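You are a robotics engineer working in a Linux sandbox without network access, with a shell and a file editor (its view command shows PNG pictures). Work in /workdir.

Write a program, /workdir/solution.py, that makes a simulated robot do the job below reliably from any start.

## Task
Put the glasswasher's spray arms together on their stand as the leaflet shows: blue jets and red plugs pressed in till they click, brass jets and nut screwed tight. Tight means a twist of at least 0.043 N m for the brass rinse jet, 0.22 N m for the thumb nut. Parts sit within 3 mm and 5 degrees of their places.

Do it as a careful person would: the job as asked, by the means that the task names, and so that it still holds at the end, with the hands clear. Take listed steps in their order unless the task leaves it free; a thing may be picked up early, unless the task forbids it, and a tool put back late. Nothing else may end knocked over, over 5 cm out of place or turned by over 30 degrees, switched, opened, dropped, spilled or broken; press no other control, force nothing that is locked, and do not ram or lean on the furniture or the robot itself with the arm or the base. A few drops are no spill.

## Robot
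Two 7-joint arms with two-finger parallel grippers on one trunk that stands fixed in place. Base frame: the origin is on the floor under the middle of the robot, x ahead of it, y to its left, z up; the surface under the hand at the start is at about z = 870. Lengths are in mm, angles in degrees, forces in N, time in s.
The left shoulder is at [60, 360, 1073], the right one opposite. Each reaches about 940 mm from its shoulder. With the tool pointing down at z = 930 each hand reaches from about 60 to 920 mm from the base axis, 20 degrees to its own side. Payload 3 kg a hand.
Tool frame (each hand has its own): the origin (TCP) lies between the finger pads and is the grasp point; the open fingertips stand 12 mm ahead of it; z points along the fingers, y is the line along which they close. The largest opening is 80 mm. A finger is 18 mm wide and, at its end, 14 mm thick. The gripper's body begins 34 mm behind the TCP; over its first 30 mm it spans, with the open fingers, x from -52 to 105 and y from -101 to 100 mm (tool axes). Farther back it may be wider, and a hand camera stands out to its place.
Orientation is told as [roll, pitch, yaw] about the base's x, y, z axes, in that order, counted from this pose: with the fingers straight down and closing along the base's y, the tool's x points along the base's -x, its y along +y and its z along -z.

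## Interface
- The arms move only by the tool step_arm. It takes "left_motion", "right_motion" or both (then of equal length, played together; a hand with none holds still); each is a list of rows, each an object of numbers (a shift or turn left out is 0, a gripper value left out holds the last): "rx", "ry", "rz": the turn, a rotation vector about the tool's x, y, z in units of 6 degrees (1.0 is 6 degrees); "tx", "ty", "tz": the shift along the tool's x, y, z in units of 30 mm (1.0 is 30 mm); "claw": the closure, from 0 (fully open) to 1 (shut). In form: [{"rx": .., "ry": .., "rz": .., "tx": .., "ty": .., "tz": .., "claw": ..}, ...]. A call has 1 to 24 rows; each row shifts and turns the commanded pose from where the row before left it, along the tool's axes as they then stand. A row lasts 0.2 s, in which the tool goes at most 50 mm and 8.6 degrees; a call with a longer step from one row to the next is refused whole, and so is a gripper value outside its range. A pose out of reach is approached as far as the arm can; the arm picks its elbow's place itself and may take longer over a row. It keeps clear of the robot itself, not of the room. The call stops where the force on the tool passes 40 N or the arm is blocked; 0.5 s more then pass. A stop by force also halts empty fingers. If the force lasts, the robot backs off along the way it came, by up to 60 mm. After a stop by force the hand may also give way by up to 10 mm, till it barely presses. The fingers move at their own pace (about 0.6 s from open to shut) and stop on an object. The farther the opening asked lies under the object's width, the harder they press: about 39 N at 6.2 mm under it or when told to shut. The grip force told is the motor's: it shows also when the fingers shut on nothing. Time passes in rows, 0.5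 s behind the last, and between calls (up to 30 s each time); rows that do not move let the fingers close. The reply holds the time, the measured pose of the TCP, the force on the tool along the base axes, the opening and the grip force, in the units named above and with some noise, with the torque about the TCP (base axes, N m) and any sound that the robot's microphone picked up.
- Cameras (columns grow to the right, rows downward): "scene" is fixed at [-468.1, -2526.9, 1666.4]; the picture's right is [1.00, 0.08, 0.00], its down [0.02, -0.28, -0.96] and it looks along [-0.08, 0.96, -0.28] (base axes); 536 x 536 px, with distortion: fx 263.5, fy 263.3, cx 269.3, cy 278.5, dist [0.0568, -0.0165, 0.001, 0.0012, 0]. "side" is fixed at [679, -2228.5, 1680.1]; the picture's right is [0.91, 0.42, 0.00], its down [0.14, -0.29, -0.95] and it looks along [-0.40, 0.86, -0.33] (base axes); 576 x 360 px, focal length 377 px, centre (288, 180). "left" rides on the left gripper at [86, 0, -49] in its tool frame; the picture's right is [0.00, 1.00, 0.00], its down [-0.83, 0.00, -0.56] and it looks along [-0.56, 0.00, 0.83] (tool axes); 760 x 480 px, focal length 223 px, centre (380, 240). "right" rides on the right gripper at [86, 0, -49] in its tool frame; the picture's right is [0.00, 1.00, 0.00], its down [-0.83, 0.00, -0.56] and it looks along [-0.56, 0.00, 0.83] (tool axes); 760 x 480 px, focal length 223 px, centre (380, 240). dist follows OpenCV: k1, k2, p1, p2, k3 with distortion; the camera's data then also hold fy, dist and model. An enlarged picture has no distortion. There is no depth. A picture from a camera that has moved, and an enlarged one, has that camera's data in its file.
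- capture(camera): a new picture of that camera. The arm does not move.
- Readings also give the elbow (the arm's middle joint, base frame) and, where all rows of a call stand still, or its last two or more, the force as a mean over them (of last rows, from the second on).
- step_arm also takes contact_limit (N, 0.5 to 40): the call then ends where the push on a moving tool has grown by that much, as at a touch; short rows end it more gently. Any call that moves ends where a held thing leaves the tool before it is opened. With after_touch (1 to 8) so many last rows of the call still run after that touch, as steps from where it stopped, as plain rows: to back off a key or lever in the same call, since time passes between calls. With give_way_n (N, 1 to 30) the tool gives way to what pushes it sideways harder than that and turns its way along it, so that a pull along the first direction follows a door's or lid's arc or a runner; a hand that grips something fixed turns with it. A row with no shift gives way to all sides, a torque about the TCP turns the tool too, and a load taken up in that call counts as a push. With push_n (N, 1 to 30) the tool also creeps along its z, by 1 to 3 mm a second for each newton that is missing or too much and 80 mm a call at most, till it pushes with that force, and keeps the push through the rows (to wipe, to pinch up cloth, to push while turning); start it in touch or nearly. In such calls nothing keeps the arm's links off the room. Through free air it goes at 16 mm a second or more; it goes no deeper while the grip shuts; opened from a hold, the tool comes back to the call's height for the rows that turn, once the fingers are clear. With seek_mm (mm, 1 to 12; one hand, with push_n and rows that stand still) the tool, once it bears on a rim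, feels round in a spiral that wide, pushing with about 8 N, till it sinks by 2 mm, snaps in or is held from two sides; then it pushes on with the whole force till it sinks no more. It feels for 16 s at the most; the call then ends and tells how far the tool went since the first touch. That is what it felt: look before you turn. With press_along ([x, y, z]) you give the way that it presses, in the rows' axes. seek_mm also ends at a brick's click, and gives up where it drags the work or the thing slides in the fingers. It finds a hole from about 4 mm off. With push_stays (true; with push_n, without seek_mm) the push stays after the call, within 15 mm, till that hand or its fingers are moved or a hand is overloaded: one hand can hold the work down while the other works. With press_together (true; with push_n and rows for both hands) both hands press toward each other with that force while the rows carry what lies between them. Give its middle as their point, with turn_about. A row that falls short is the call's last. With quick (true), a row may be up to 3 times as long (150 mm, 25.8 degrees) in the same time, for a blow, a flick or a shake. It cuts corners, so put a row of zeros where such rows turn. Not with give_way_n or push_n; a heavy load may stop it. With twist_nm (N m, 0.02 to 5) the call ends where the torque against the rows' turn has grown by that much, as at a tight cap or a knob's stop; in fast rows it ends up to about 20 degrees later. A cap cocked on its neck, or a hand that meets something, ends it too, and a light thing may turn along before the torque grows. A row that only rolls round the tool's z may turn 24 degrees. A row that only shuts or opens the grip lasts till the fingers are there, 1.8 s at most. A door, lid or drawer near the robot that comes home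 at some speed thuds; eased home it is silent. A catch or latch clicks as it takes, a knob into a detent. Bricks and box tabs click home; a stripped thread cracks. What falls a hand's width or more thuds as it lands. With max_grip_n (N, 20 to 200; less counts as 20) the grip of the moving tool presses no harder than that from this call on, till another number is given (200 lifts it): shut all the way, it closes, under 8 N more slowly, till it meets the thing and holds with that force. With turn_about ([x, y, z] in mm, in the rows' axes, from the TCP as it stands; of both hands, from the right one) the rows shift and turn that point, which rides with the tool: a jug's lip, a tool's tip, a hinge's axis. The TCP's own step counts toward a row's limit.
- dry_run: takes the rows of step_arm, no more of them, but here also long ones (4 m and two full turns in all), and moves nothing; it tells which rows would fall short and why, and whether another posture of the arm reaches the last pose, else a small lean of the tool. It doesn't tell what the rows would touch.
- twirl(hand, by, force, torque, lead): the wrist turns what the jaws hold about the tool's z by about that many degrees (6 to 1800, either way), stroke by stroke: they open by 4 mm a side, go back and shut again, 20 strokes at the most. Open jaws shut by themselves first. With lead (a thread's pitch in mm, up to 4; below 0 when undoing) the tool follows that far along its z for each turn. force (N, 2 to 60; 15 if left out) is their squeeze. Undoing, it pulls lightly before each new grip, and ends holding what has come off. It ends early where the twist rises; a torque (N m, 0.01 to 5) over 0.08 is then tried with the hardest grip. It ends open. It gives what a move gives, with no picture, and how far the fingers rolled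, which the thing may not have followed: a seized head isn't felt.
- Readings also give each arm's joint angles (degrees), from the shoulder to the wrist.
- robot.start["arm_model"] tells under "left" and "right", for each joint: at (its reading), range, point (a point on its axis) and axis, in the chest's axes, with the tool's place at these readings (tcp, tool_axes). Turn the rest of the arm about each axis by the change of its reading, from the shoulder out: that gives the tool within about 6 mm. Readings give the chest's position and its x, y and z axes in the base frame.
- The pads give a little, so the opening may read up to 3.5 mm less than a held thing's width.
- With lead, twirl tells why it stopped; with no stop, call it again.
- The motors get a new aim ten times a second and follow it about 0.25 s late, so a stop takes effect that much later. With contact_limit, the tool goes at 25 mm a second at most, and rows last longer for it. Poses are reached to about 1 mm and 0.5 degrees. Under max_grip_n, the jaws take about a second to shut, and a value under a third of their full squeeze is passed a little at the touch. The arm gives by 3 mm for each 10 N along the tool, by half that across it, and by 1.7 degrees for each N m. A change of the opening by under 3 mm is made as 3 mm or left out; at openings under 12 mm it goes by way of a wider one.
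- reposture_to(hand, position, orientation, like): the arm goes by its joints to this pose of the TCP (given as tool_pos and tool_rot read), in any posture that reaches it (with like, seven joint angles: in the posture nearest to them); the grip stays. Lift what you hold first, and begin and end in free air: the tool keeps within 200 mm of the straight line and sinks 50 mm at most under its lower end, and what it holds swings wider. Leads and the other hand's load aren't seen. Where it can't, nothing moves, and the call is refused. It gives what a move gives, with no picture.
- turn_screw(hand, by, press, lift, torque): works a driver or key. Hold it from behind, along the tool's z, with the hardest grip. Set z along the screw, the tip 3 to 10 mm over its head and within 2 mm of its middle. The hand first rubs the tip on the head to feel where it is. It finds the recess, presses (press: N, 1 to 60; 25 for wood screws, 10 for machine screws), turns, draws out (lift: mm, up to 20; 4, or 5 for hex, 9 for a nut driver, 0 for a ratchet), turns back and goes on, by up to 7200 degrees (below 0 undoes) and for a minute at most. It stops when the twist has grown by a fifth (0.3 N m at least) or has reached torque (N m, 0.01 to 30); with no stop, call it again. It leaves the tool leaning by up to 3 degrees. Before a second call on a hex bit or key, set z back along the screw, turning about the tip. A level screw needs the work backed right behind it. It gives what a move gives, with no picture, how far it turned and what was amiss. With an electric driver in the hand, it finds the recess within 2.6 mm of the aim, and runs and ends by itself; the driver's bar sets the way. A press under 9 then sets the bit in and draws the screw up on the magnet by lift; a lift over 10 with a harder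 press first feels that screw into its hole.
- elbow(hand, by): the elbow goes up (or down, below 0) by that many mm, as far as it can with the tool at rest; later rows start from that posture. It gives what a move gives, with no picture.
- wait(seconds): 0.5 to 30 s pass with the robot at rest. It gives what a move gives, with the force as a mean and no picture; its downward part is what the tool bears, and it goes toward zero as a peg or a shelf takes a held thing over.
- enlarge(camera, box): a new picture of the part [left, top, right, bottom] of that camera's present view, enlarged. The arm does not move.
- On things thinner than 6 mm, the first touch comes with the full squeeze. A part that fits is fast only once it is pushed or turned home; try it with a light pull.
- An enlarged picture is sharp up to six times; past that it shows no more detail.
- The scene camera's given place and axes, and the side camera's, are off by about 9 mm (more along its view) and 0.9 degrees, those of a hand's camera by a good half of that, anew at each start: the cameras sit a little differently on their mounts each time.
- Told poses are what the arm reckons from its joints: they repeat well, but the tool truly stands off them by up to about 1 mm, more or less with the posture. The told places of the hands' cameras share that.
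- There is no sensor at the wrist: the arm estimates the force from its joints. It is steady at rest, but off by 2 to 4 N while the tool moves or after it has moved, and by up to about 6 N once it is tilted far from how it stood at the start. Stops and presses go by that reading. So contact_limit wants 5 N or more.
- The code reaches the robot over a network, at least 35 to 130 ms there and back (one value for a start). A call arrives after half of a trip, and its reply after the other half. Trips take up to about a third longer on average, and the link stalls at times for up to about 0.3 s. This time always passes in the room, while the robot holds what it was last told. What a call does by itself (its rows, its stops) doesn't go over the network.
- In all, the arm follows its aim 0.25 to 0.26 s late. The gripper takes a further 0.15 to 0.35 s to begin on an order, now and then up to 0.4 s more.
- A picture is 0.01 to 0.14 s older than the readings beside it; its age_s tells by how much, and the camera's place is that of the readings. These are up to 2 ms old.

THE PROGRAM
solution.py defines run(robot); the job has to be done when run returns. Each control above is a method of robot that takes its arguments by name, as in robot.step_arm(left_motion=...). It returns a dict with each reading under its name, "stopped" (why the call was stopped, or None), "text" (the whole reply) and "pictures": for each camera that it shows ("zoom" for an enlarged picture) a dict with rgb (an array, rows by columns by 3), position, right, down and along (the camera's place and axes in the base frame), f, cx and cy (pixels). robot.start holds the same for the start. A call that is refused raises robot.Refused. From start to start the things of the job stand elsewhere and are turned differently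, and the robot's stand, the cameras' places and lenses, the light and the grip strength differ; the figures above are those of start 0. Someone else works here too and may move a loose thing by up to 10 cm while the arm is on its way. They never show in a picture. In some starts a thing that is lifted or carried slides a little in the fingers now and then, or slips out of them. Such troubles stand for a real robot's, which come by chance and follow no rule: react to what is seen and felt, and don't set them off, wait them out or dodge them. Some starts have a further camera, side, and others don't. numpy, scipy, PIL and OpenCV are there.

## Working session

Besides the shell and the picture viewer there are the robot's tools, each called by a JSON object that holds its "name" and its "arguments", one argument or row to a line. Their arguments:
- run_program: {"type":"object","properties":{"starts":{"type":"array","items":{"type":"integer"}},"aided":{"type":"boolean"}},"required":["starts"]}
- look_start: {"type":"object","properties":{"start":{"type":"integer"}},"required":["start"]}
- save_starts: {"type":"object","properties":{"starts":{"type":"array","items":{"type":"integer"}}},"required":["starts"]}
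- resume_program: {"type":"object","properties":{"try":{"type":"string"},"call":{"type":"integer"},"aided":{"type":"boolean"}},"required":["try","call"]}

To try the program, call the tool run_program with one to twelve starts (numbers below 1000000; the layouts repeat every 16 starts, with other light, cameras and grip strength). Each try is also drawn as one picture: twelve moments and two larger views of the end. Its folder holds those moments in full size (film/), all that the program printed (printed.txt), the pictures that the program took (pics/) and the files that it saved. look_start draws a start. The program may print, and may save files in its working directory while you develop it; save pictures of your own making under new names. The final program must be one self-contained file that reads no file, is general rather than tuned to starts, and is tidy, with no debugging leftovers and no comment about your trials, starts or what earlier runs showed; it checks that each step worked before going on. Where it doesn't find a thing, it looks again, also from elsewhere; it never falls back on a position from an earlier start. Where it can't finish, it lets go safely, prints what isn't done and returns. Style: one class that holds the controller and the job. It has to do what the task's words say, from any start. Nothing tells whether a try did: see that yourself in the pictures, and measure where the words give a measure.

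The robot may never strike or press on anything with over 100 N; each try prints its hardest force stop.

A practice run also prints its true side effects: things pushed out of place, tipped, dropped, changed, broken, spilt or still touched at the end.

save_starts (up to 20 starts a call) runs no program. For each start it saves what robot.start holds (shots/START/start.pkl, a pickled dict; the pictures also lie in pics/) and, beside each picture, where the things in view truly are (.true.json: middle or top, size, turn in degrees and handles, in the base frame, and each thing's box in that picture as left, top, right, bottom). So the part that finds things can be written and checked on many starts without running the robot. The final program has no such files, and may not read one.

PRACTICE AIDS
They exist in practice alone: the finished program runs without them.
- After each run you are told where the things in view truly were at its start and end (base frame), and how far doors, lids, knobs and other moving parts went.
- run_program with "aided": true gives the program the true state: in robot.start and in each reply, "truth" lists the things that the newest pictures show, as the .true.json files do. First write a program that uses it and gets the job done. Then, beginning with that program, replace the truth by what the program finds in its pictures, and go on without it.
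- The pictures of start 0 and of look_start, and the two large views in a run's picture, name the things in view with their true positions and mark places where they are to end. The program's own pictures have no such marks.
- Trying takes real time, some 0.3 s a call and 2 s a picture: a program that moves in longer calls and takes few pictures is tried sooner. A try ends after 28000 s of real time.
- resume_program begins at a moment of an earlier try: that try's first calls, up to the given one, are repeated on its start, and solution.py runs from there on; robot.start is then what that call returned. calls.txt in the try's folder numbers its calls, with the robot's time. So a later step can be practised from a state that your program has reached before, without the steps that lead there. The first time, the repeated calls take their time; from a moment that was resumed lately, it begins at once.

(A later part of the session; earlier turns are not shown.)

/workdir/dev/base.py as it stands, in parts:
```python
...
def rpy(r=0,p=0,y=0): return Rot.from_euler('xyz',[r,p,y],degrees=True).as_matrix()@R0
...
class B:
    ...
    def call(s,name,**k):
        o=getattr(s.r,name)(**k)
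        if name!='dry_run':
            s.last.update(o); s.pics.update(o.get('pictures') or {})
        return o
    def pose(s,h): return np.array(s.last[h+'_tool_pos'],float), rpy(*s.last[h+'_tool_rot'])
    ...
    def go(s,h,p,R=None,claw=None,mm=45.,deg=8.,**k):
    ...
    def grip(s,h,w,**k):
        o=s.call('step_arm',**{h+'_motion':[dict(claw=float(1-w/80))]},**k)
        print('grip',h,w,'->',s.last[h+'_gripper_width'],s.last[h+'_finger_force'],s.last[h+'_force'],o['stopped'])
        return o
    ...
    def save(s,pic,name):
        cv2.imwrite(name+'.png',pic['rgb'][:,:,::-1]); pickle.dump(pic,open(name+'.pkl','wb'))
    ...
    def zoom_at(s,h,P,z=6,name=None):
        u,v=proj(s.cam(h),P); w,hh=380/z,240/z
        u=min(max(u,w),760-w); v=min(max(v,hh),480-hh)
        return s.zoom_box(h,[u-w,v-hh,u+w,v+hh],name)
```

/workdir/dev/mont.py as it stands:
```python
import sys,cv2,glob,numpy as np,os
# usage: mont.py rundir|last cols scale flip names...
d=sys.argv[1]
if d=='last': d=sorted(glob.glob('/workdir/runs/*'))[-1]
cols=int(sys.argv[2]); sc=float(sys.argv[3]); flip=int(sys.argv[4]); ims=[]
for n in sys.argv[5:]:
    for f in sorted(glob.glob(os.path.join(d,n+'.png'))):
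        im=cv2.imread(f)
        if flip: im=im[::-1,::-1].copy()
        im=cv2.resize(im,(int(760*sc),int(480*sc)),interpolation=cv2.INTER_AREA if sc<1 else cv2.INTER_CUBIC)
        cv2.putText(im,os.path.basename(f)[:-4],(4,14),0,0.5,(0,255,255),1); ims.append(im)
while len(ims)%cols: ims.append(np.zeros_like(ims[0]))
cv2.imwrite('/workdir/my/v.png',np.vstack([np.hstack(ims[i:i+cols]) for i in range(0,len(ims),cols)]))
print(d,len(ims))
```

View /workdir/my/va.png

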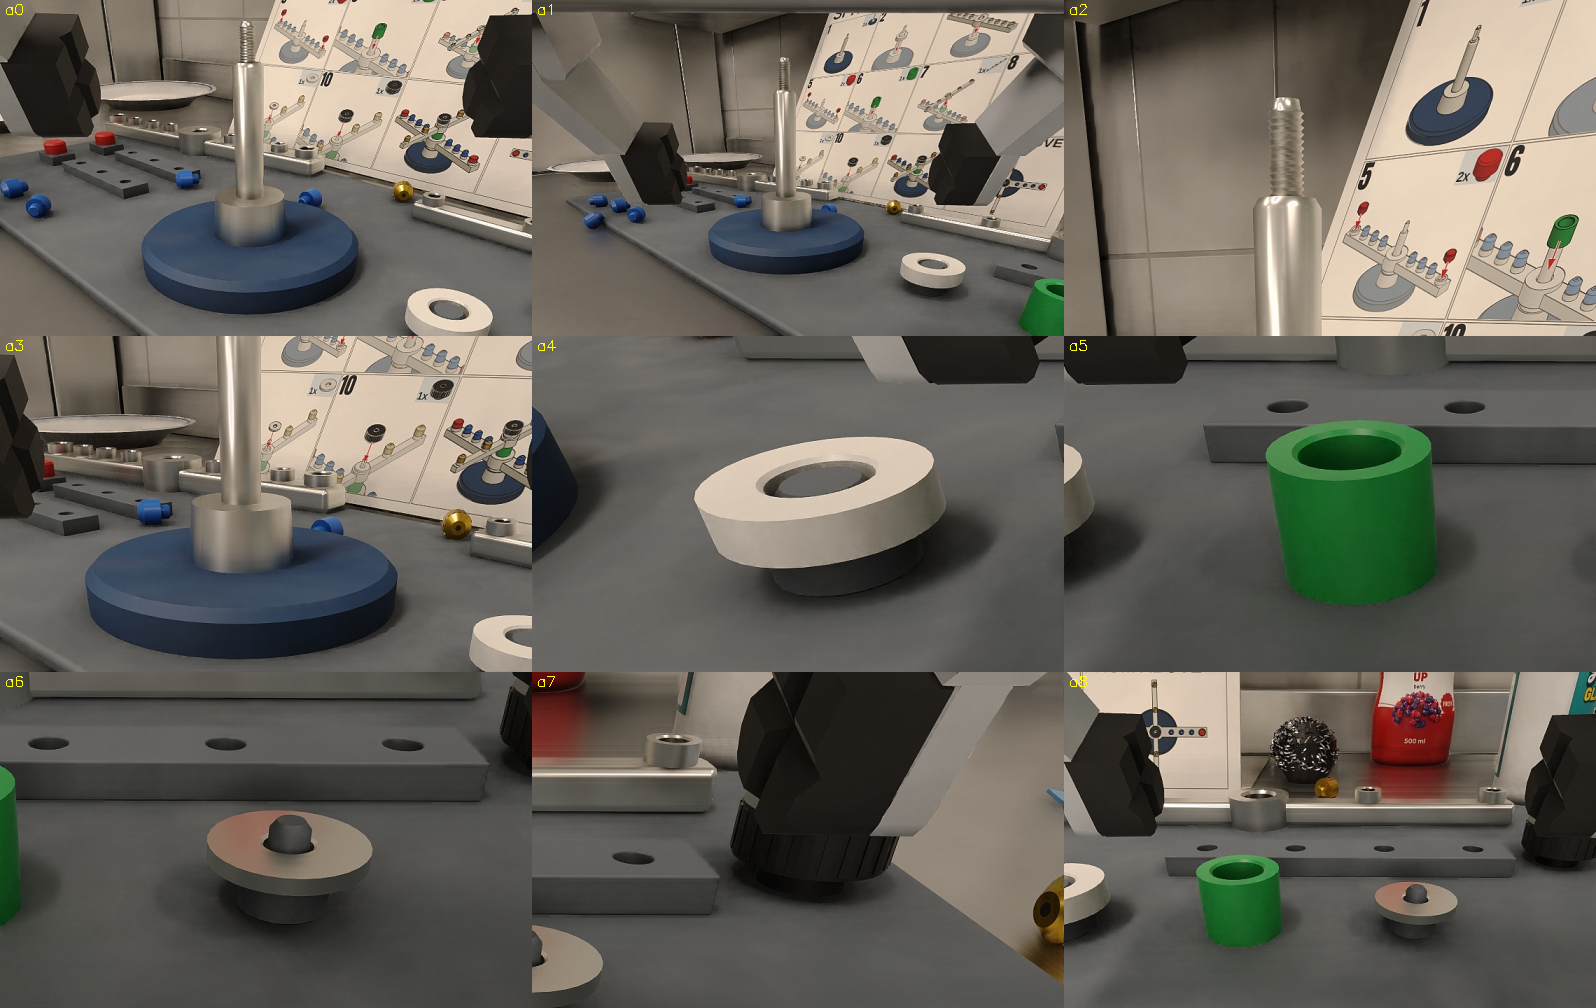

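View /workdir/my/vb.png

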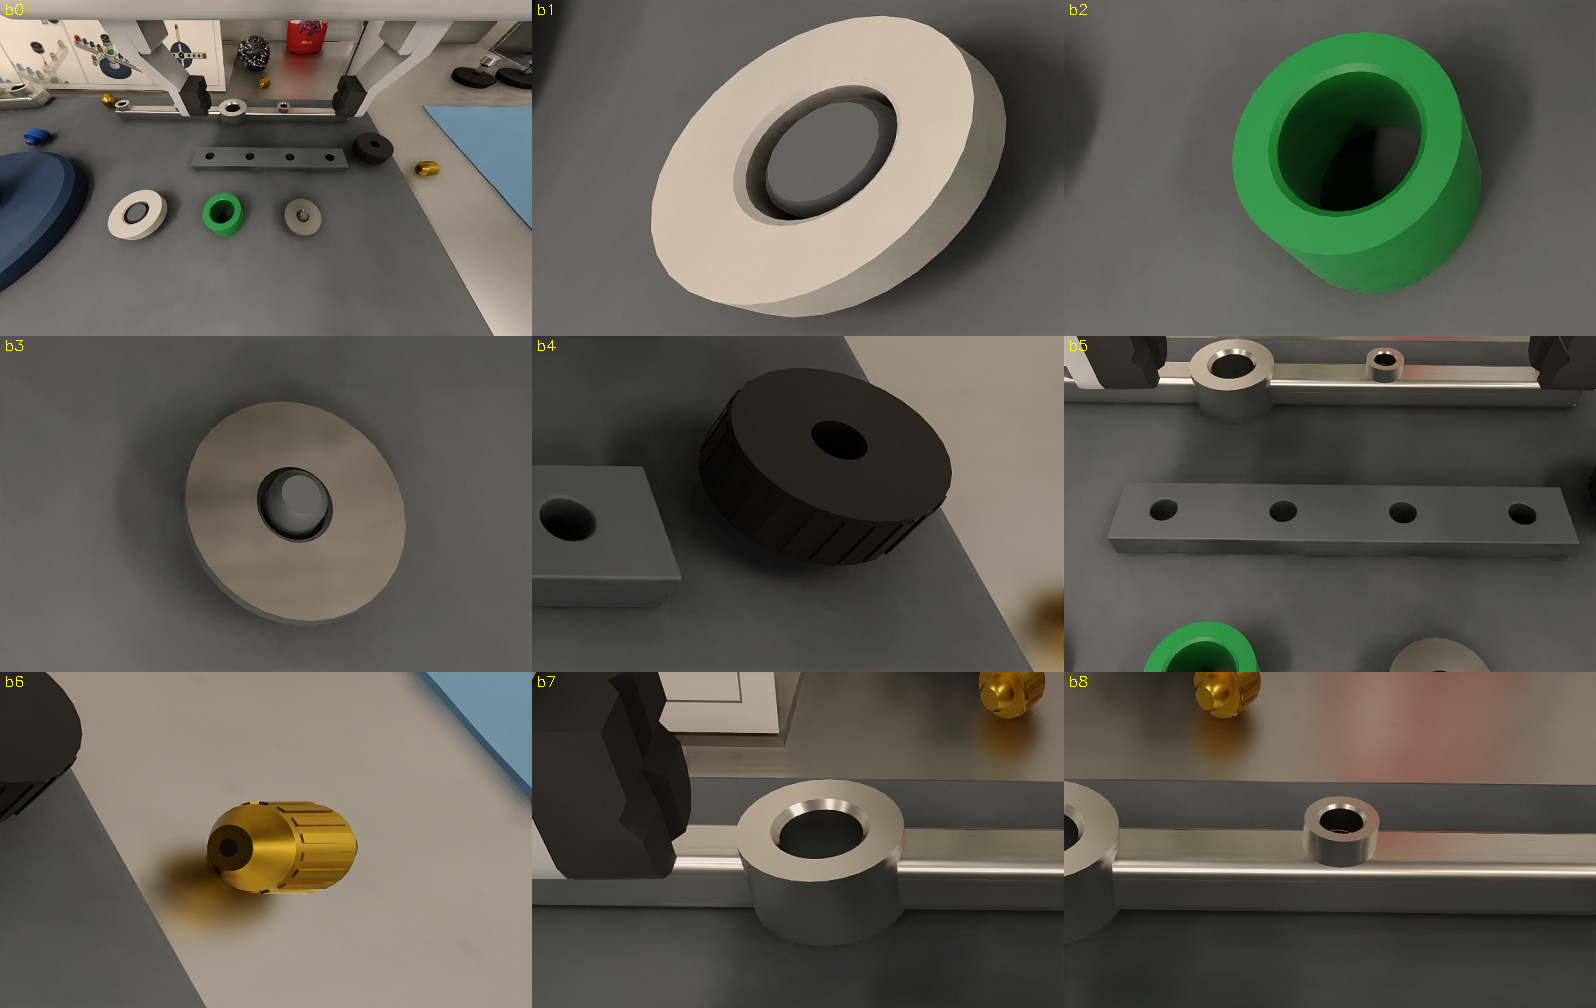

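View /workdir/my/vc.png

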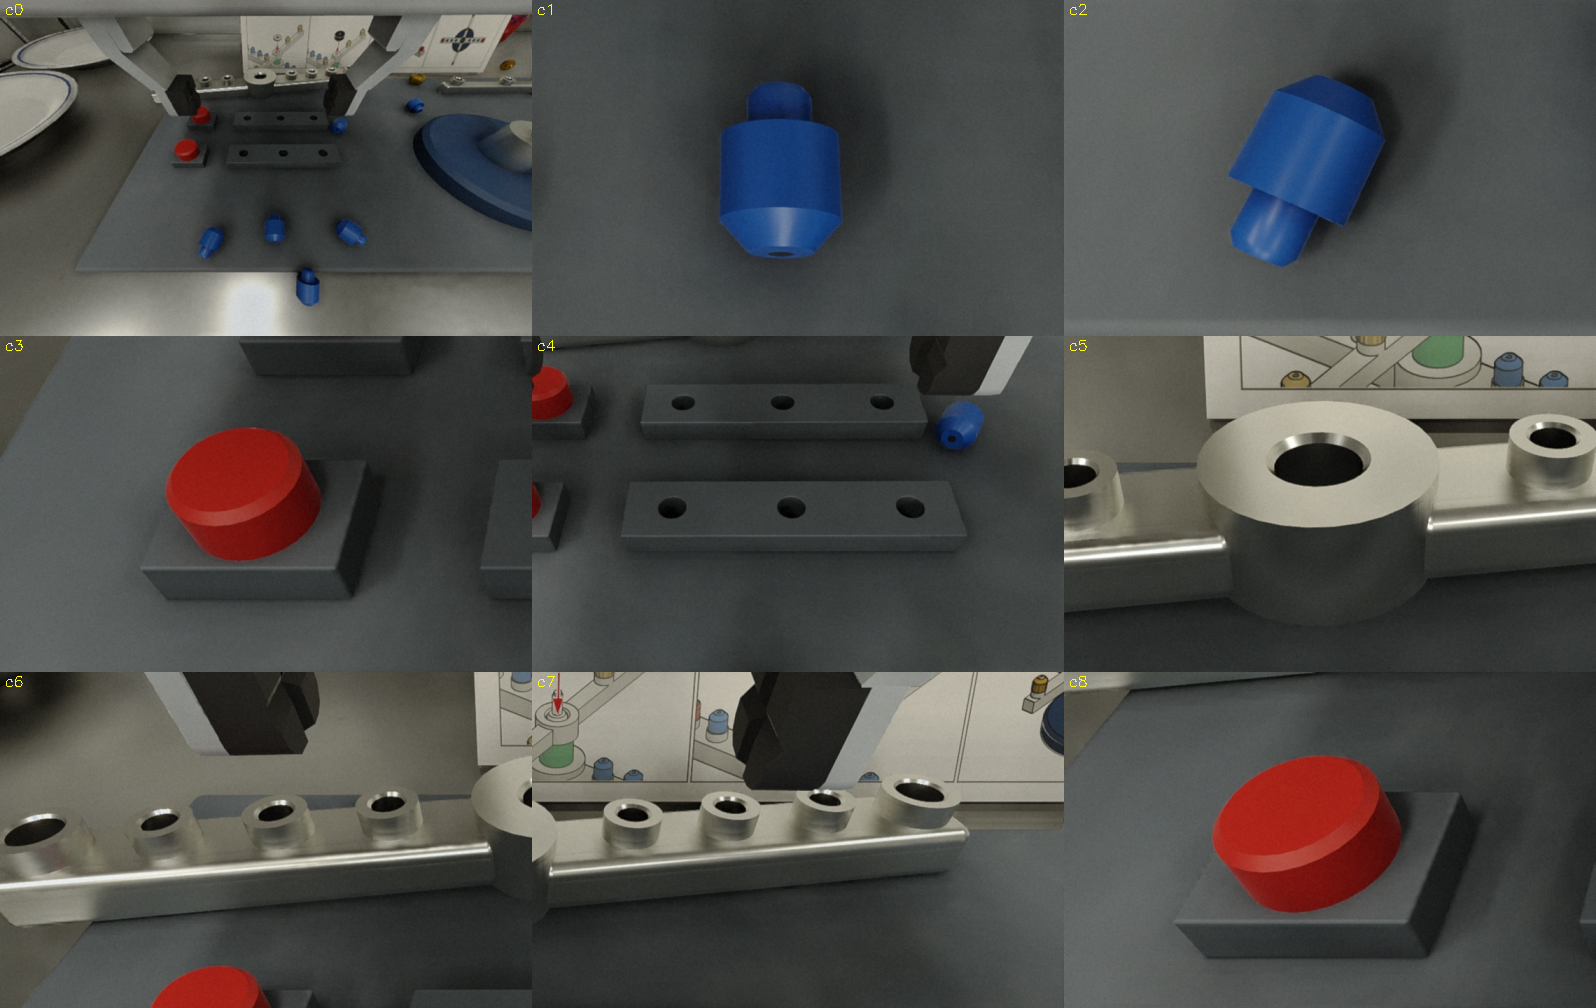

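```bash
cd /workdir; cat >> dev/base.py <<'EOF'
def keep(b,h,name,pic):
    pic=dict(pic); pic['tool']=b.pose(h); pic['width']=b.last[h+'_gripper_width']; pic['joints']=b.last[h+'_joint angles']; pic['hand']=h
    b.save(pic,name)
EOF
cat > dev/e1.py <<'EOF'
def run(robot):
    b=B(robot); h='right'
    b.go('left',[450,400,1150],rpy(0,0,0))
    b.go(h,[650,-200,1000],rpy(0,0,0))
    def show(tag): print(tag,b.last[h+'_tool_pos'],b.last[h+'_tool_rot'],b.last[h+'_force'],b.last['time_s'])
    show('start')
    for i in range(3): b.call('wait',seconds=0.5); show('wait')
    for i in range(3): b.call('step_arm',right_motion=[dict(tx=0.)]); show('zero')
    for i in range(6): b.call('step_arm',right_motion=[dict(tx=0.3/30)]); show('x+.3')
    for i in range(6): b.call('step_arm',right_motion=[dict(tx=-0.3/30)]); show('x-.3')
    for i in range(4): b.call('step_arm',right_motion=[dict(ty=1/30)]); show('y+1')
    for i in range(4): b.call('step_arm',right_motion=[dict(ty=-1/30)]); show('y-1')
    for i in range(4): b.call('step_arm',right_motion=[dict(tz=1/30),{},{},{}]); show('z+1 hold')
    for i in range(4): b.call('step_arm',right_motion=[dict(tz=-1/30),{},{},{}]); show('z-1 hold')
    for i in range(3):
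        b.call('step_arm',right_motion=[dict(tx=1.),{},{},{}]); show('x+30 hold')
        b.call('step_arm',right_motion=[dict(tx=-1.),{},{},{}]); show('x-30 hold')
    for i in range(3):
        b.call('step_arm',right_motion=[dict(tx=1.)]); show('x+30')
        b.call('step_arm',right_motion=[dict(tx=-1.)]); show('x-30')
    for i in range(4): b.go(h,[650,-200,1000],rpy(0,0,0))
    k=0
    for p,r in (([740,-180,1000],(0,0,0)),([720,-180,960],(0,-25,0)),([700,-200,1000],(0,25,0)),([720,-150,1050],(0,0,60)),([720,-220,1000],(0,0,-60)),([700,-150,1060],(20,0,30)),([700,-230,1000],(-25,0,0)),([720,-200,1060],(0,-10,110))):
        b.go(h,p,rpy(*r)); b.call('wait',seconds=0.5)
        keep(b,h,f'c{k}_0',b.call('capture',camera=h)['pictures'][h])
        keep(b,h,f'c{k}_1',b.zoom_at(h,[760,-190,887],2.5))
        keep(b,h,f'c{k}_2',b.zoom_at(h,[700,10,930],2))
        k+=1
    b.go(h,[520,-200,1000],rpy(0,0,0))
    for w in (80,50,20,0):
        b.grip(h,w); b.call('wait',seconds=0.5)
        p,R=b.pose(h)
        for sgn in (-1,1):
            keep(b,h,f'f{w}_{sgn+1}',b.zoom_at(h,p+R@[0,sgn*(w/2+8),-5],4))
            if w==0: break
    b.go(h,[560,-60,1080],rpy(0,0,0)); b.grip(h,80)
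    b.go('left',[560,90,1060],rpy(0,-65,-90))
    keep(b,'left','p0',b.zoom_at('left',[560,-60,1130],2))
    keep(b,'left','p1',b.zoom_at('left',[560,-100,1080],6))
    print(b.pose(h))
    b.go(h,[560,-60,1080],rpy(0,0,35))
    keep(b,'left','p2',b.zoom_at('left',b.pose(h)[0]+b.pose(h)[1]@[0,-40,0],6))
    print(b.pose(h))
EOF
cat dev/base.py dev/e1.py > solution.py
```

```text
(no output)
```

{"name": "run_program", "arguments": {
  "starts": [0]
}}

```text
start 0: the program ran to its end; ended at 108 s after 115 calls; force stops 0; side effects: none; picture: runs/007_start0/film.png
truly, at the start (base frame, mm): thrust ring middle [710.0, -100.0, 891.0], turned -90.0 degrees; wide wash arm middle [846.0, 256.0, 889.0], turned -82.0 degrees; spacer sleeve middle [710.0, -165.0, 889.0], turned -90.0 degrees; narrow rinse arm middle [840.0, -155.0, 887.0], turned -90.0 degrees; spindle washer middle [710.0, -225.0, 888.0], turned -90.0 degrees; push-in jet middle [643.0, 241.0, 885.0], turned 26.0 degrees; push-in jet middle [633.0, 287.0, 885.0], turned 180.0 degrees; push-in jet middle [758.0, 161.0, 885.0], turned -103.0 degrees; push-in jet middle [640.0, 184.0, 885.0], turned 179.0 degrees; push-in jet middle [608.0, 220.0, 879.0], turned -159.0 degrees; push-in jet middle [794.0, 54.0, 885.0], turned 173.0 degrees; flush plug middle [715.0, 325.0, 889.0], turned -90.0 degrees; flush plug middle [770.0, 325.0, 889.0], turned -90.0 degrees; brass rinse jet middle [863.0, 14.0, 885.0], turned -146.0 degrees; brass rinse jet middle [929.0, -193.0, 877.0], turned -35.0 degrees; brass rinse jet middle [622.0, -242.0, 885.0], turned -81.0 degrees
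truly, at the end (base frame, mm): thrust ring middle [710.0, -100.0, 891.0], turned -90.0 degrees; wide wash arm middle [846.0, 256.0, 889.0], turned -82.0 degrees; spacer sleeve middle [710.0, -165.0, 889.0], turned -90.0 degrees; narrow rinse arm middle [840.0, -155.0, 887.0], turned -90.0 degrees; spindle washer middle [710.0, -225.0, 888.0], turned -90.0 degrees; push-in jet middle [643.0, 241.0, 885.0], turned 26.0 degrees; push-in jet middle [633.0, 287.0, 885.0], turned 180.0 degrees; push-in jet middle [758.0, 161.0, 885.0], turned -103.0 degrees; push-in jet middle [640.0, 184.0, 885.0], turned 179.0 degrees; push-in jet middle [608.0, 220.0, 879.0], turned -159.0 degrees; push-in jet middle [794.0, 54.0, 885.0], turned 173.0 degrees; flush plug middle [715.0, 325.0, 889.0], turned -90.0 degrees; flush plug middle [770.0, 325.0, 889.0], turned -90.0 degrees; brass rinse jet middle [863.0, 14.0, 885.0], turned -146.0 degrees; brass rinse jet middle [929.0, -193.0, 877.0], turned -35.0 degrees; brass rinse jet middle [622.0, -242.0, 885.0], turned -81.0 degrees
0.2, -0.2] [0.8, 1.7, 1.0] 46.8
x-30 [650.1, -199.1, 1000.2] [0.0, 0.0, -0.2] [-1.2, 1.8, 0.1] 47.6
x+30 [620.4, -199.8, 999.4] [0.0, -0.2, -0.1] [0.2, 1.5, -0.2] 48.4
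x-30 [649.7, -199.5, 998.9] [0.0, 0.0, -0.1] [0.4, 2.0, 0.3] 49.4
x+30 [619.9, -199.9, 999.8] [0.0, -0.2, -0.2] [0.3, 0.6, 0.3] 50.2
x-30 [649.5, -199.4, 1000.6] [0.0, 0.0, -0.2] [0.9, 1.4, -0.4] 51.0
go right [ 650 -200 1000] err [ 0.5 -0.4 -0.2] [ 0.  -0.1  0.3] F [0.4, 0.3, 0.2] w 79.9 None t 51.8
go right [ 650 -200 1000] err [ 0.4  0.7 -0.1] [-0.  -0.1 -0.2] F [0.3, 0.5, -0.5] w 79.9 None t 52.6
go right [ 650 -200 1000] err [ 0.1 -0.8 -0.4] [0.  0.  0.3] F [-0.8, 0.8, 1.0] w 79.9 None t 53.5
go right [ 650 -200 1000] err [-0.4  0.5 -0.7] [ 0.   0.  -0.2] F [-1.5, 0.8, 1.0] w 79.9 None t 54.3
go right [ 740 -180 1000] err [-0.3  0.4  0.7] [ 0.   0.1 -0.2] F [0.0, 3.3, -0.4] w 79.9 None t 55.5
go right [ 720 -180  960] err [0.8 0.4 0.3] [0.18 0.3  0.18] F [-1.8, 0.0, -0.6] w 79.9 None t 58.6
go right [ 700 -200 1000] err [-0.2 -0.4  0.2] [-0.27 -0.1   0.23] F [0.9, 2.6, -1.0] w 79.9 None t 62.3
go right [ 720 -150 1050] err [-0.2 -0.6 -0.3] [ 0.12 -0.19 -0.  ] F [0.0, 1.3, -0.1] w 79.9 None t 66.3
go right [ 720 -220 1000] err [-0.2  0.   0.7] [ 0.05 -0.09 -0.3 ] F [0.4, 2.3, -1.1] w 79.9 None t 71.6
go right [ 700 -150 1060] err [ 0.8 -0.4 -0.3] [-0.05  0.09  0.  ] F [0.0, 0.2, -0.7] w 79.9 None t 76.3
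go right [ 700 -230 1000] err [0.1 0.1 0.8] [-0.2 -0.3 -0.1] F [1.0, 3.0, 1.0] w 79.9 None t 79.8
go right [ 720 -200 1060] err [-0.6  0.  -1.1] [0.15 0.16 0.22] F [0.4, -0.5, -0.6] w 79.9 None t 85.1
go right [ 520 -200 1000] err [-0.1  0.2  0.2] [ 0.2  0.2 -0.4] F [1.0, 0.5, 0.0] w 79.9 None t 90.0
grip right 80 -> 79.9 0.2 [0.3, 0.9, -0.4] None
grip right 50 -> 50.0 0.1 [-0.2, 0.7, 0.6] None
grip right 20 -> 20.0 0.0 [-0.2, 0.5, 0.7] None
grip right 0 -> 0.0 30.4 [-0.2, 0.6, 0.7] None
go right [ 560  -60 1080] err [ 0.2 -0.2  1.1] [ 0.2 -0.2  0.1] F [0.0, 0.7, -0.2] w 0.0 None t 101.5
grip right 80 -> 79.7 0.0 [0.1, 0.7, 0.0] None
go left [ 560   90 1060] err [-0.1  0.1  0.6] [-0.   -0.21  0.05] F [-1.1, -1.2, 0.0] w 79.9 None t 106.3
(array([ 559.8,  -60.1, 1081.4]), array([[-1.  , -0.  ,  0.01],
       [ 0.  ,  1.  ,  0.01],
       [-0.01,  0.01, -1.  ]]))
go right [ 560  -60 1080] err [ 0.  -0.4 -1.2] [-0.07  0.44  0.3 ] F [0.2, 2.4, 1.1] w 79.7 None t 108.2
(array([ 560. ,  -60.4, 1078.8]), array([[-0.82, -0.58, -0.01],
       [-0.58,  0.82, -0.  ],
       [ 0.01,  0.  , -1.  ]]))
```

```bash
cd /workdir; cat $(ls -d runs/* | tail -1)/printed.txt;  python3 dev/mont.py last 2 1 1 p? f20_0
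```

```text
go left [ 450  400 1150] err [-1.1  0.  -0.1] [-0.2 -0.1 -0.1] F [-0.9, 1.7, -0.3] w 79.9 None t 2.0
go right [ 650 -200 1000] err [0.1 0.8 0.8] [ 0.   0.  -0.1] F [-1.5, 2.9, -0.2] w 79.9 None t 4.0
start [650.1, -199.2, 1000.8] [0.0, 0.0, -0.1] [-1.5, 2.9, -0.2] 4.0
wait [650.3, -199.3, 1000.0] [0.0, -0.1, -0.1] [-2.0, 2.8, -0.8] 5.2
wait [650.3, -199.3, 1000.0] [0.0, -0.1, -0.1] [-2.0, 2.7, -1.0] 6.2
wait [650.3, -199.3, 1000.0] [0.0, -0.1, -0.1] [-2.0, 2.8, -0.8] 7.3
zero [650.4, -199.3, 1000.0] [0.0, -0.1, -0.1] [-2.0, 2.7, -0.9] 8.2
zero [650.3, -199.3, 1000.0] [0.0, -0.1, -0.1] [-1.9, 2.6, -0.9] 9.0
zero [650.4, -199.3, 1000.0] [0.0, -0.1, -0.1] [-2.1, 2.5, -0.8] 9.8
x+.3 [649.5, -199.6, 1000.1] [0.0, -0.1, -0.2] [0.2, 2.0, -0.8] 10.6
x+.3 [649.6, -199.6, 1000.2] [0.0, -0.1, -0.2] [0.3, 1.9, -0.9] 11.4
x+.3 [649.6, -199.6, 1000.1] [0.0, -0.1, -0.2] [0.3, 2.0, -0.9] 12.2
x+.3 [649.6, -199.6, 1000.2] [0.0, -0.1, -0.2] [0.1, 2.0, -0.9] 13.0
x+.3 [648.3, -199.4, 1000.3] [0.0, -0.1, -0.2] [0.1, 1.7, -0.6] 13.8
x+.3 [648.4, -199.4, 1000.3] [0.0, -0.1, -0.2] [0.1, 1.8, -0.6] 14.7
x-.3 [648.4, -199.4, 1000.3] [0.0, -0.1, -0.2] [0.2, 1.7, -0.8] 15.5
x-.3 [648.4, -199.4, 1000.3] [0.0, -0.1, -0.2] [0.2, 1.7, -0.6] 16.3
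x-.3 [649.6, -199.3, 1000.0] [0.0, -0.1, -0.2] [-0.4, 1.7, 0.8] 17.1
x-.3 [649.5, -199.3, 1000.0] [0.0, -0.1, -0.2] [-0.4, 1.9, 1.0] 17.9
x-.3 [649.6, -199.3, 1000.0] [0.0, -0.1, -0.2] [-0.5, 1.9, 0.9] 18.7
x-.3 [649.6, -199.3, 1000.0] [0.0, -0.1, -0.2] [-0.4, 1.8, 0.8] 19.5
y+1 [650.2, -198.2, 999.9] [0.0, -0.1, -0.2] [0.1, 1.5, 0.4] 20.3
y+1 [650.3, -197.1, 1000.2] [0.0, -0.1, -0.2] [-0.4, 3.0, -0.2] 21.1
y+1 [650.3, -196.1, 999.9] [0.0, -0.1, -0.2] [-0.3, 2.7, 0.0] 22.0
y+1 [650.1, -195.2, 999.9] [0.0, -0.1, -0.2] [-0.1, 2.0, -0.2] 22.8
y-1 [650.2, -196.5, 999.9] [0.0, -0.1, -0.2] [-0.5, 2.1, 0.5] 23.6
y-1 [650.1, -197.6, 1000.1] [0.0, -0.1, -0.2] [0.0, 3.4, 0.8] 24.4
y-1 [650.4, -198.6, 999.9] [0.0, -0.1, -0.2] [0.0, 2.6, -0.1] 25.2
y-1 [650.5, -199.5, 999.8] [0.0, -0.1, -0.2] [0.4, 1.8, -0.4] 26.0
z+1 hold [650.5, -199.5, 998.9] [0.0, -0.1, -0.2] [0.1, 2.0, -0.2] 27.4
z+1 hold [650.4, -199.5, 997.9] [0.0, -0.1, -0.2] [-0.3, 2.3, 0.4] 28.9
z+1 hold [650.3, -199.4, 996.9] [0.0, -0.1, -0.2] [-0.6, 1.0, 0.8] 30.3
z+1 hold [650.4, -199.2, 996.0] [0.0, -0.1, -0.2] [-1.2, 0.6, 0.4] 31.7
z-1 hold [650.6, -199.4, 997.0] [0.0, -0.1, -0.2] [-0.5, 1.4, -0.8] 33.1
z-1 hold [650.5, -199.3, 998.0] [0.0, -0.1, -0.2] [0.1, 2.0, 0.0] 34.5
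z-1 hold [650.5, -199.3, 999.2] [0.0, -0.1, -0.2] [0.3, 2.6, -0.1] 35.9
z-1 hold [650.6, -199.3, 1000.1] [0.0, -0.1, -0.2] [-0.7, 2.0, -0.1] 37.3
x+30 hold [620.1, -199.3, 999.3] [0.0, -0.1, -0.2] [-0.8, 1.5, -1.1] 38.9
x-30 hold [649.5, -199.8, 999.5] [0.0, -0.1, -0.2] [0.4, 2.4, 0.2] 40.4
x+30 hold [619.8, -200.0, 999.9] [0.0, -0.1, -0.2] [-0.6, 0.9, 1.6] 41.8
x-30 hold [650.2, -199.6, 999.9] [0.0, -0.1, -0.2] [-0.2, 2.5, 0.4] 43.2
x+30 hold [619.9, -199.7, 999.7] [0.0, -0.1, -0.2] [-0.1, 1.0, 0.1] 44.6
x-30 hold [650.1, -199.7, 999.5] [0.0, -0.1, -0.2] [-1.4, 2.6, -1.1] 46.0
x+30 [620.0, -199.9, 999.2] [0.0, -0.2, -0.2] [0.8, 1.7, 1.0] 46.8
x-30 [650.1, -199.1, 1000.2] [0.0, 0.0, -0.2] [-1.2, 1.8, 0.1] 47.6
x+30 [620.4, -199.8, 999.4] [0.0, -0.2, -0.1] [0.2, 1.5, -0.2] 48.4
x-30 [649.7, -199.5, 998.9] [0.0, 0.0, -0.1] [0.4, 2.0, 0.3] 49.4
x+30 [619.9, -199.9, 999.8] [0.0, -0.2, -0.2] [0.3, 0.6, 0.3] 50.2
x-30 [649.5, -199.4, 1000.6] [0.0, 0.0, -0.2] [0.9, 1.4, -0.4] 51.0
go right [ 650 -200 1000] err [ 0.5 -0.4 -0.2] [ 0.  -0.1  0.3] F [0.4, 0.3, 0.2] w 79.9 None t 51.8
go right [ 650 -200 1000] err [ 0.4  0.7 -0.1] [-0.  -0.1 -0.2] F [0.3, 0.5, -0.5] w 79.9 None t 52.6
go right [ 650 -200 1000] err [ 0.1 -0.8 -0.4] [0.  0.  0.3] F [-0.8, 0.8, 1.0] w 79.9 None t 53.5
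go right [ 650 -200 1000] err [-0.4  0.5 -0.7] [ 0.   0.  -0.2] F [-1.5, 0.8, 1.0] w 79.9 None t 54.3
go right [ 740 -180 1000] err [-0.3  0.4  0.7] [ 0.   0.1 -0.2] F [0.0, 3.3, -0.4] w 79.9 None t 55.5
go right [ 720 -180  960] err [0.8 0.4 0.3] [0.18 0.3  0.18] F [-1.8, 0.0, -0.6] w 79.9 None t 58.6
go right [ 700 -200 1000] err [-0.2 -0.4  0.2] [-0.27 -0.1   0.23] F [0.9, 2.6, -1.0] w 79.9 None t 62.3
go right [ 720 -150 1050] err [-0.2 -0.6 -0.3] [ 0.12 -0.19 -0.  ] F [0.0, 1.3, -0.1] w 79.9 None t 66.3
go right [ 720 -220 1000] err [-0.2  0.   0.7] [ 0.05 -0.09 -0.3 ] F [0.4, 2.3, -1.1] w 79.9 None t 71.6
go right [ 700 -150 1060] err [ 0.8 -0.4 -0.3] [-0.05  0.09  0.  ] F [0.0, 0.2, -0.7] w 79.9 None t 76.3
go right [ 700 -230 1000] err [0.1 0.1 0.8] [-0.2 -0.3 -0.1] F [1.0, 3.0, 1.0] w 79.9 None t 79.8
go right [ 720 -200 1060] err [-0.6  0.  -1.1] [0.15 0.16 0.22] F [0.4, -0.5, -0.6] w 79.9 None t 85.1
go right [ 520 -200 1000] err [-0.1  0.2  0.2] [ 0.2  0.2 -0.4] F [1.0, 0.5, 0.0] w 79.9 None t 90.0
grip right 80 -> 79.9 0.2 [0.3, 0.9, -0.4] None
grip right 50 -> 50.0 0.1 [-0.2, 0.7, 0.6] None
grip right 20 -> 20.0 0.0 [-0.2, 0.5, 0.7] None
grip right 0 -> 0.0 30.4 [-0.2, 0.6, 0.7] None
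go right [ 560  -60 1080] err [ 0.2 -0.2  1.1] [ 0.2 -0.2  0.1] F [0.0, 0.7, -0.2] w 0.0 None t 101.5
grip right 80 -> 79.7 0.0 [0.1, 0.7, 0.0] None
go left [ 560   90 1060] err [-0.1  0.1  0.6] [-0.   -0.21  0.05] F [-1.1, -1.2, 0.0] w 79.9 None t 106.3
(array([ 559.8,  -60.1, 1081.4]), array([[-1.  , -0.  ,  0.01],
       [ 0.  ,  1.  ,  0.01],
       [-0.01,  0.01, -1.  ]]))
go right [ 560  -60 1080] err [ 0.  -0.4 -1.2] [-0.07  0.44  0.3 ] F [0.2, 2.4, 1.1] w 79.7 None t 108.2
(array([ 560. ,  -60.4, 1078.8]), array([[-0.82, -0.58, -0.01],
       [-0.58,  0.82, -0.  ],
       [ 0.01,  0.  , -1.  ]]))
/workdir/runs/007_start0 4
```

View /workdir/my/v.png

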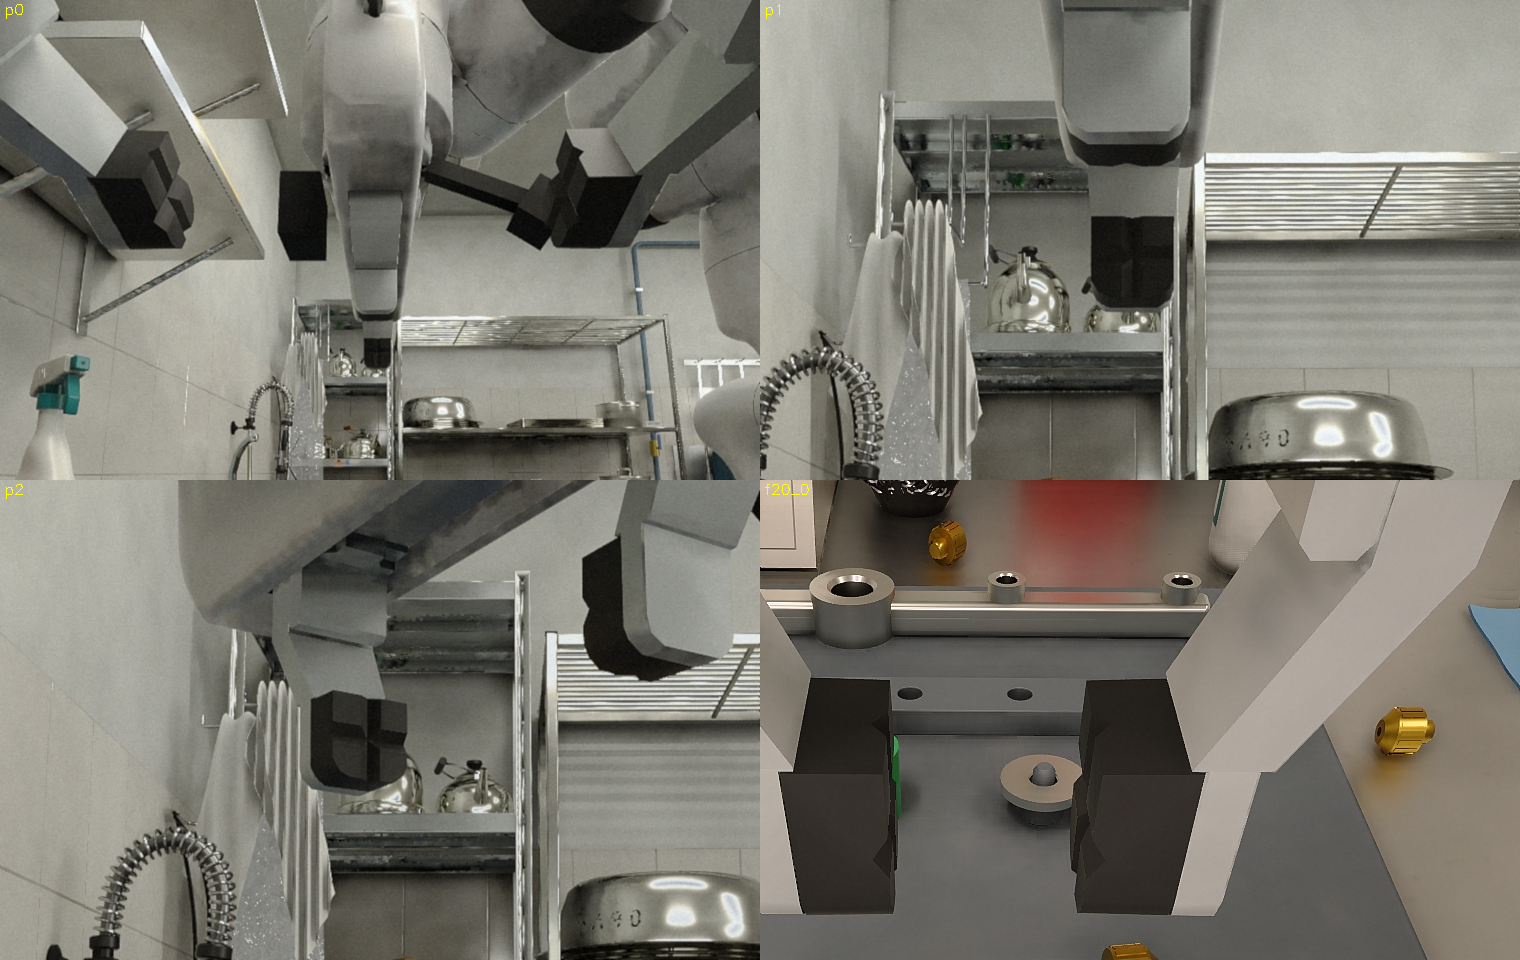

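```bash
cd /workdir; cat > dev/vis0.py <<'EOF'
import numpy as np, cv2, pickle, math
from scipy.spatial.transform import Rotation as Rot
np.set_printoptions(precision=2, suppress=True, linewidth=170)
def rv(v): return Rot.from_rotvec(np.asarray(v,float),degrees=True).as_matrix()
def unit(v): v=np.asarray(v,float); return v/np.linalg.norm(v,axis=-1,keepdims=True)
def T(R=np.eye(3),p=(0,0,0)):
    M=np.eye(4); M[:3,:3]=R; M[:3,3]=p; return M
def inv(M): return T(M[:3,:3].T,-M[:3,:3].T@M[:3,3])
def app(M,P): return np.asarray(P)@M[:3,:3].T+M[:3,3]
def twist(x): return T(rv(x[3:6]),x[:3])
A=math.radians(34.17)
MOUNT=T(np.array([[0,1,0],[-math.cos(A),0,-math.sin(A)],[-math.sin(A),0,math.cos(A)]]).T,[86,0,-49])
def told(pic):
    R=np.array([pic['right'],pic['down'],pic['along']]).T
    u,_,vt=np.linalg.svd(R)
    return T(u@vt,pic['position'])
def px(pic,Pc): return Pc[...,:2]/Pc[...,2:]*pic['f']+[pic['cx']-.5,pic['cy']-.5]
def load(f): return pickle.load(open(f,'rb'))
def ray(pic,C,uv): return C[:3,:3]@np.array([(uv[0]+.5-pic['cx'])/pic['f'],(uv[1]+.5-pic['cy'])/pic['f'],1])
def onz(pic,C,uv,z):
    d=ray(pic,C,uv); return C[:3,3]+d*(z-C[2,3])/d[2]
EOF
cat > /tmp/t.py <<'EOF'
import sys,glob; sys.path.insert(0,'dev')
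from vis0 import *
for f in sorted(glob.glob('runs/007_start0/[cf]*_0.pkl')):
    p=load(f); M=inv(T(p['tool'][1],p['tool'][0]))@told(p)
    print(f[-9:],M[:3,3],np.degrees(np.arcsin(-M[0,2])),Rot.from_matrix(MOUNT[:3,:3].T@M[:3,:3]).as_rotvec(degrees=True),p['f'],p['age_s'])
EOF
python3 /tmp/t.py; python3 dev/mont.py last 4 0.5 1 c?_1 c?_2
```

```text
/c0_0.pkl [ 87.    0.1 -49.5] 34.20655623088648 [-0.04 -0.03 -0.  ] 222.7 0.033
/c1_0.pkl [ 86.65   0.35 -50.2 ] 34.11531170487558 [ 0.05 -0.08 -0.  ] 222.7 0.015
/c2_0.pkl [ 87.51   0.35 -49.12] 34.20515792325937 [-0.04 -0.1   0.09] 222.7 0.047
/c3_0.pkl [ 86.24   1.21 -49.85] 34.07169700943496 [ 0.1  -0.08  0.07] 222.7 0.018
/c4_0.pkl [ 86.66  -0.89 -49.8 ] 34.23923381191225 [-0.07 -0.09  0.05] 222.7 0.045
/c5_0.pkl [ 87.07   0.85 -49.49] 34.20571571510505 [-0.04 -0.1   0.04] 222.7 0.018
/c6_0.pkl [ 86.81  -0.25 -49.73] 34.09819942636009 [ 0.07 -0.08 -0.01] 222.7 0.034
/c7_0.pkl [ 85.5    0.9  -49.73] 34.17892011158356 [-0.01  0.02  0.13] 222.7 0.04
/f0_0.pkl [ 86.88   0.14 -49.7 ] 34.14463522128435 [ 0.03 -0.08  0.04] 890.7 0.022
f20_0.pkl [ 86.88   0.14 -49.7 ] 34.14463522128435 [ 0.03 -0.08  0.04] 890.7 0.032
f50_0.pkl [ 86.88   0.14 -49.8 ] 34.14466117998924 [ 0.03 -0.08  0.04] 890.7 0.043
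f80_0.pkl [ 86.97  -0.13 -49.9 ] 34.10598879001715 [ 0.06 -0.08  0.04] 890.7 0.019
/workdir/runs/007_start0 16
```

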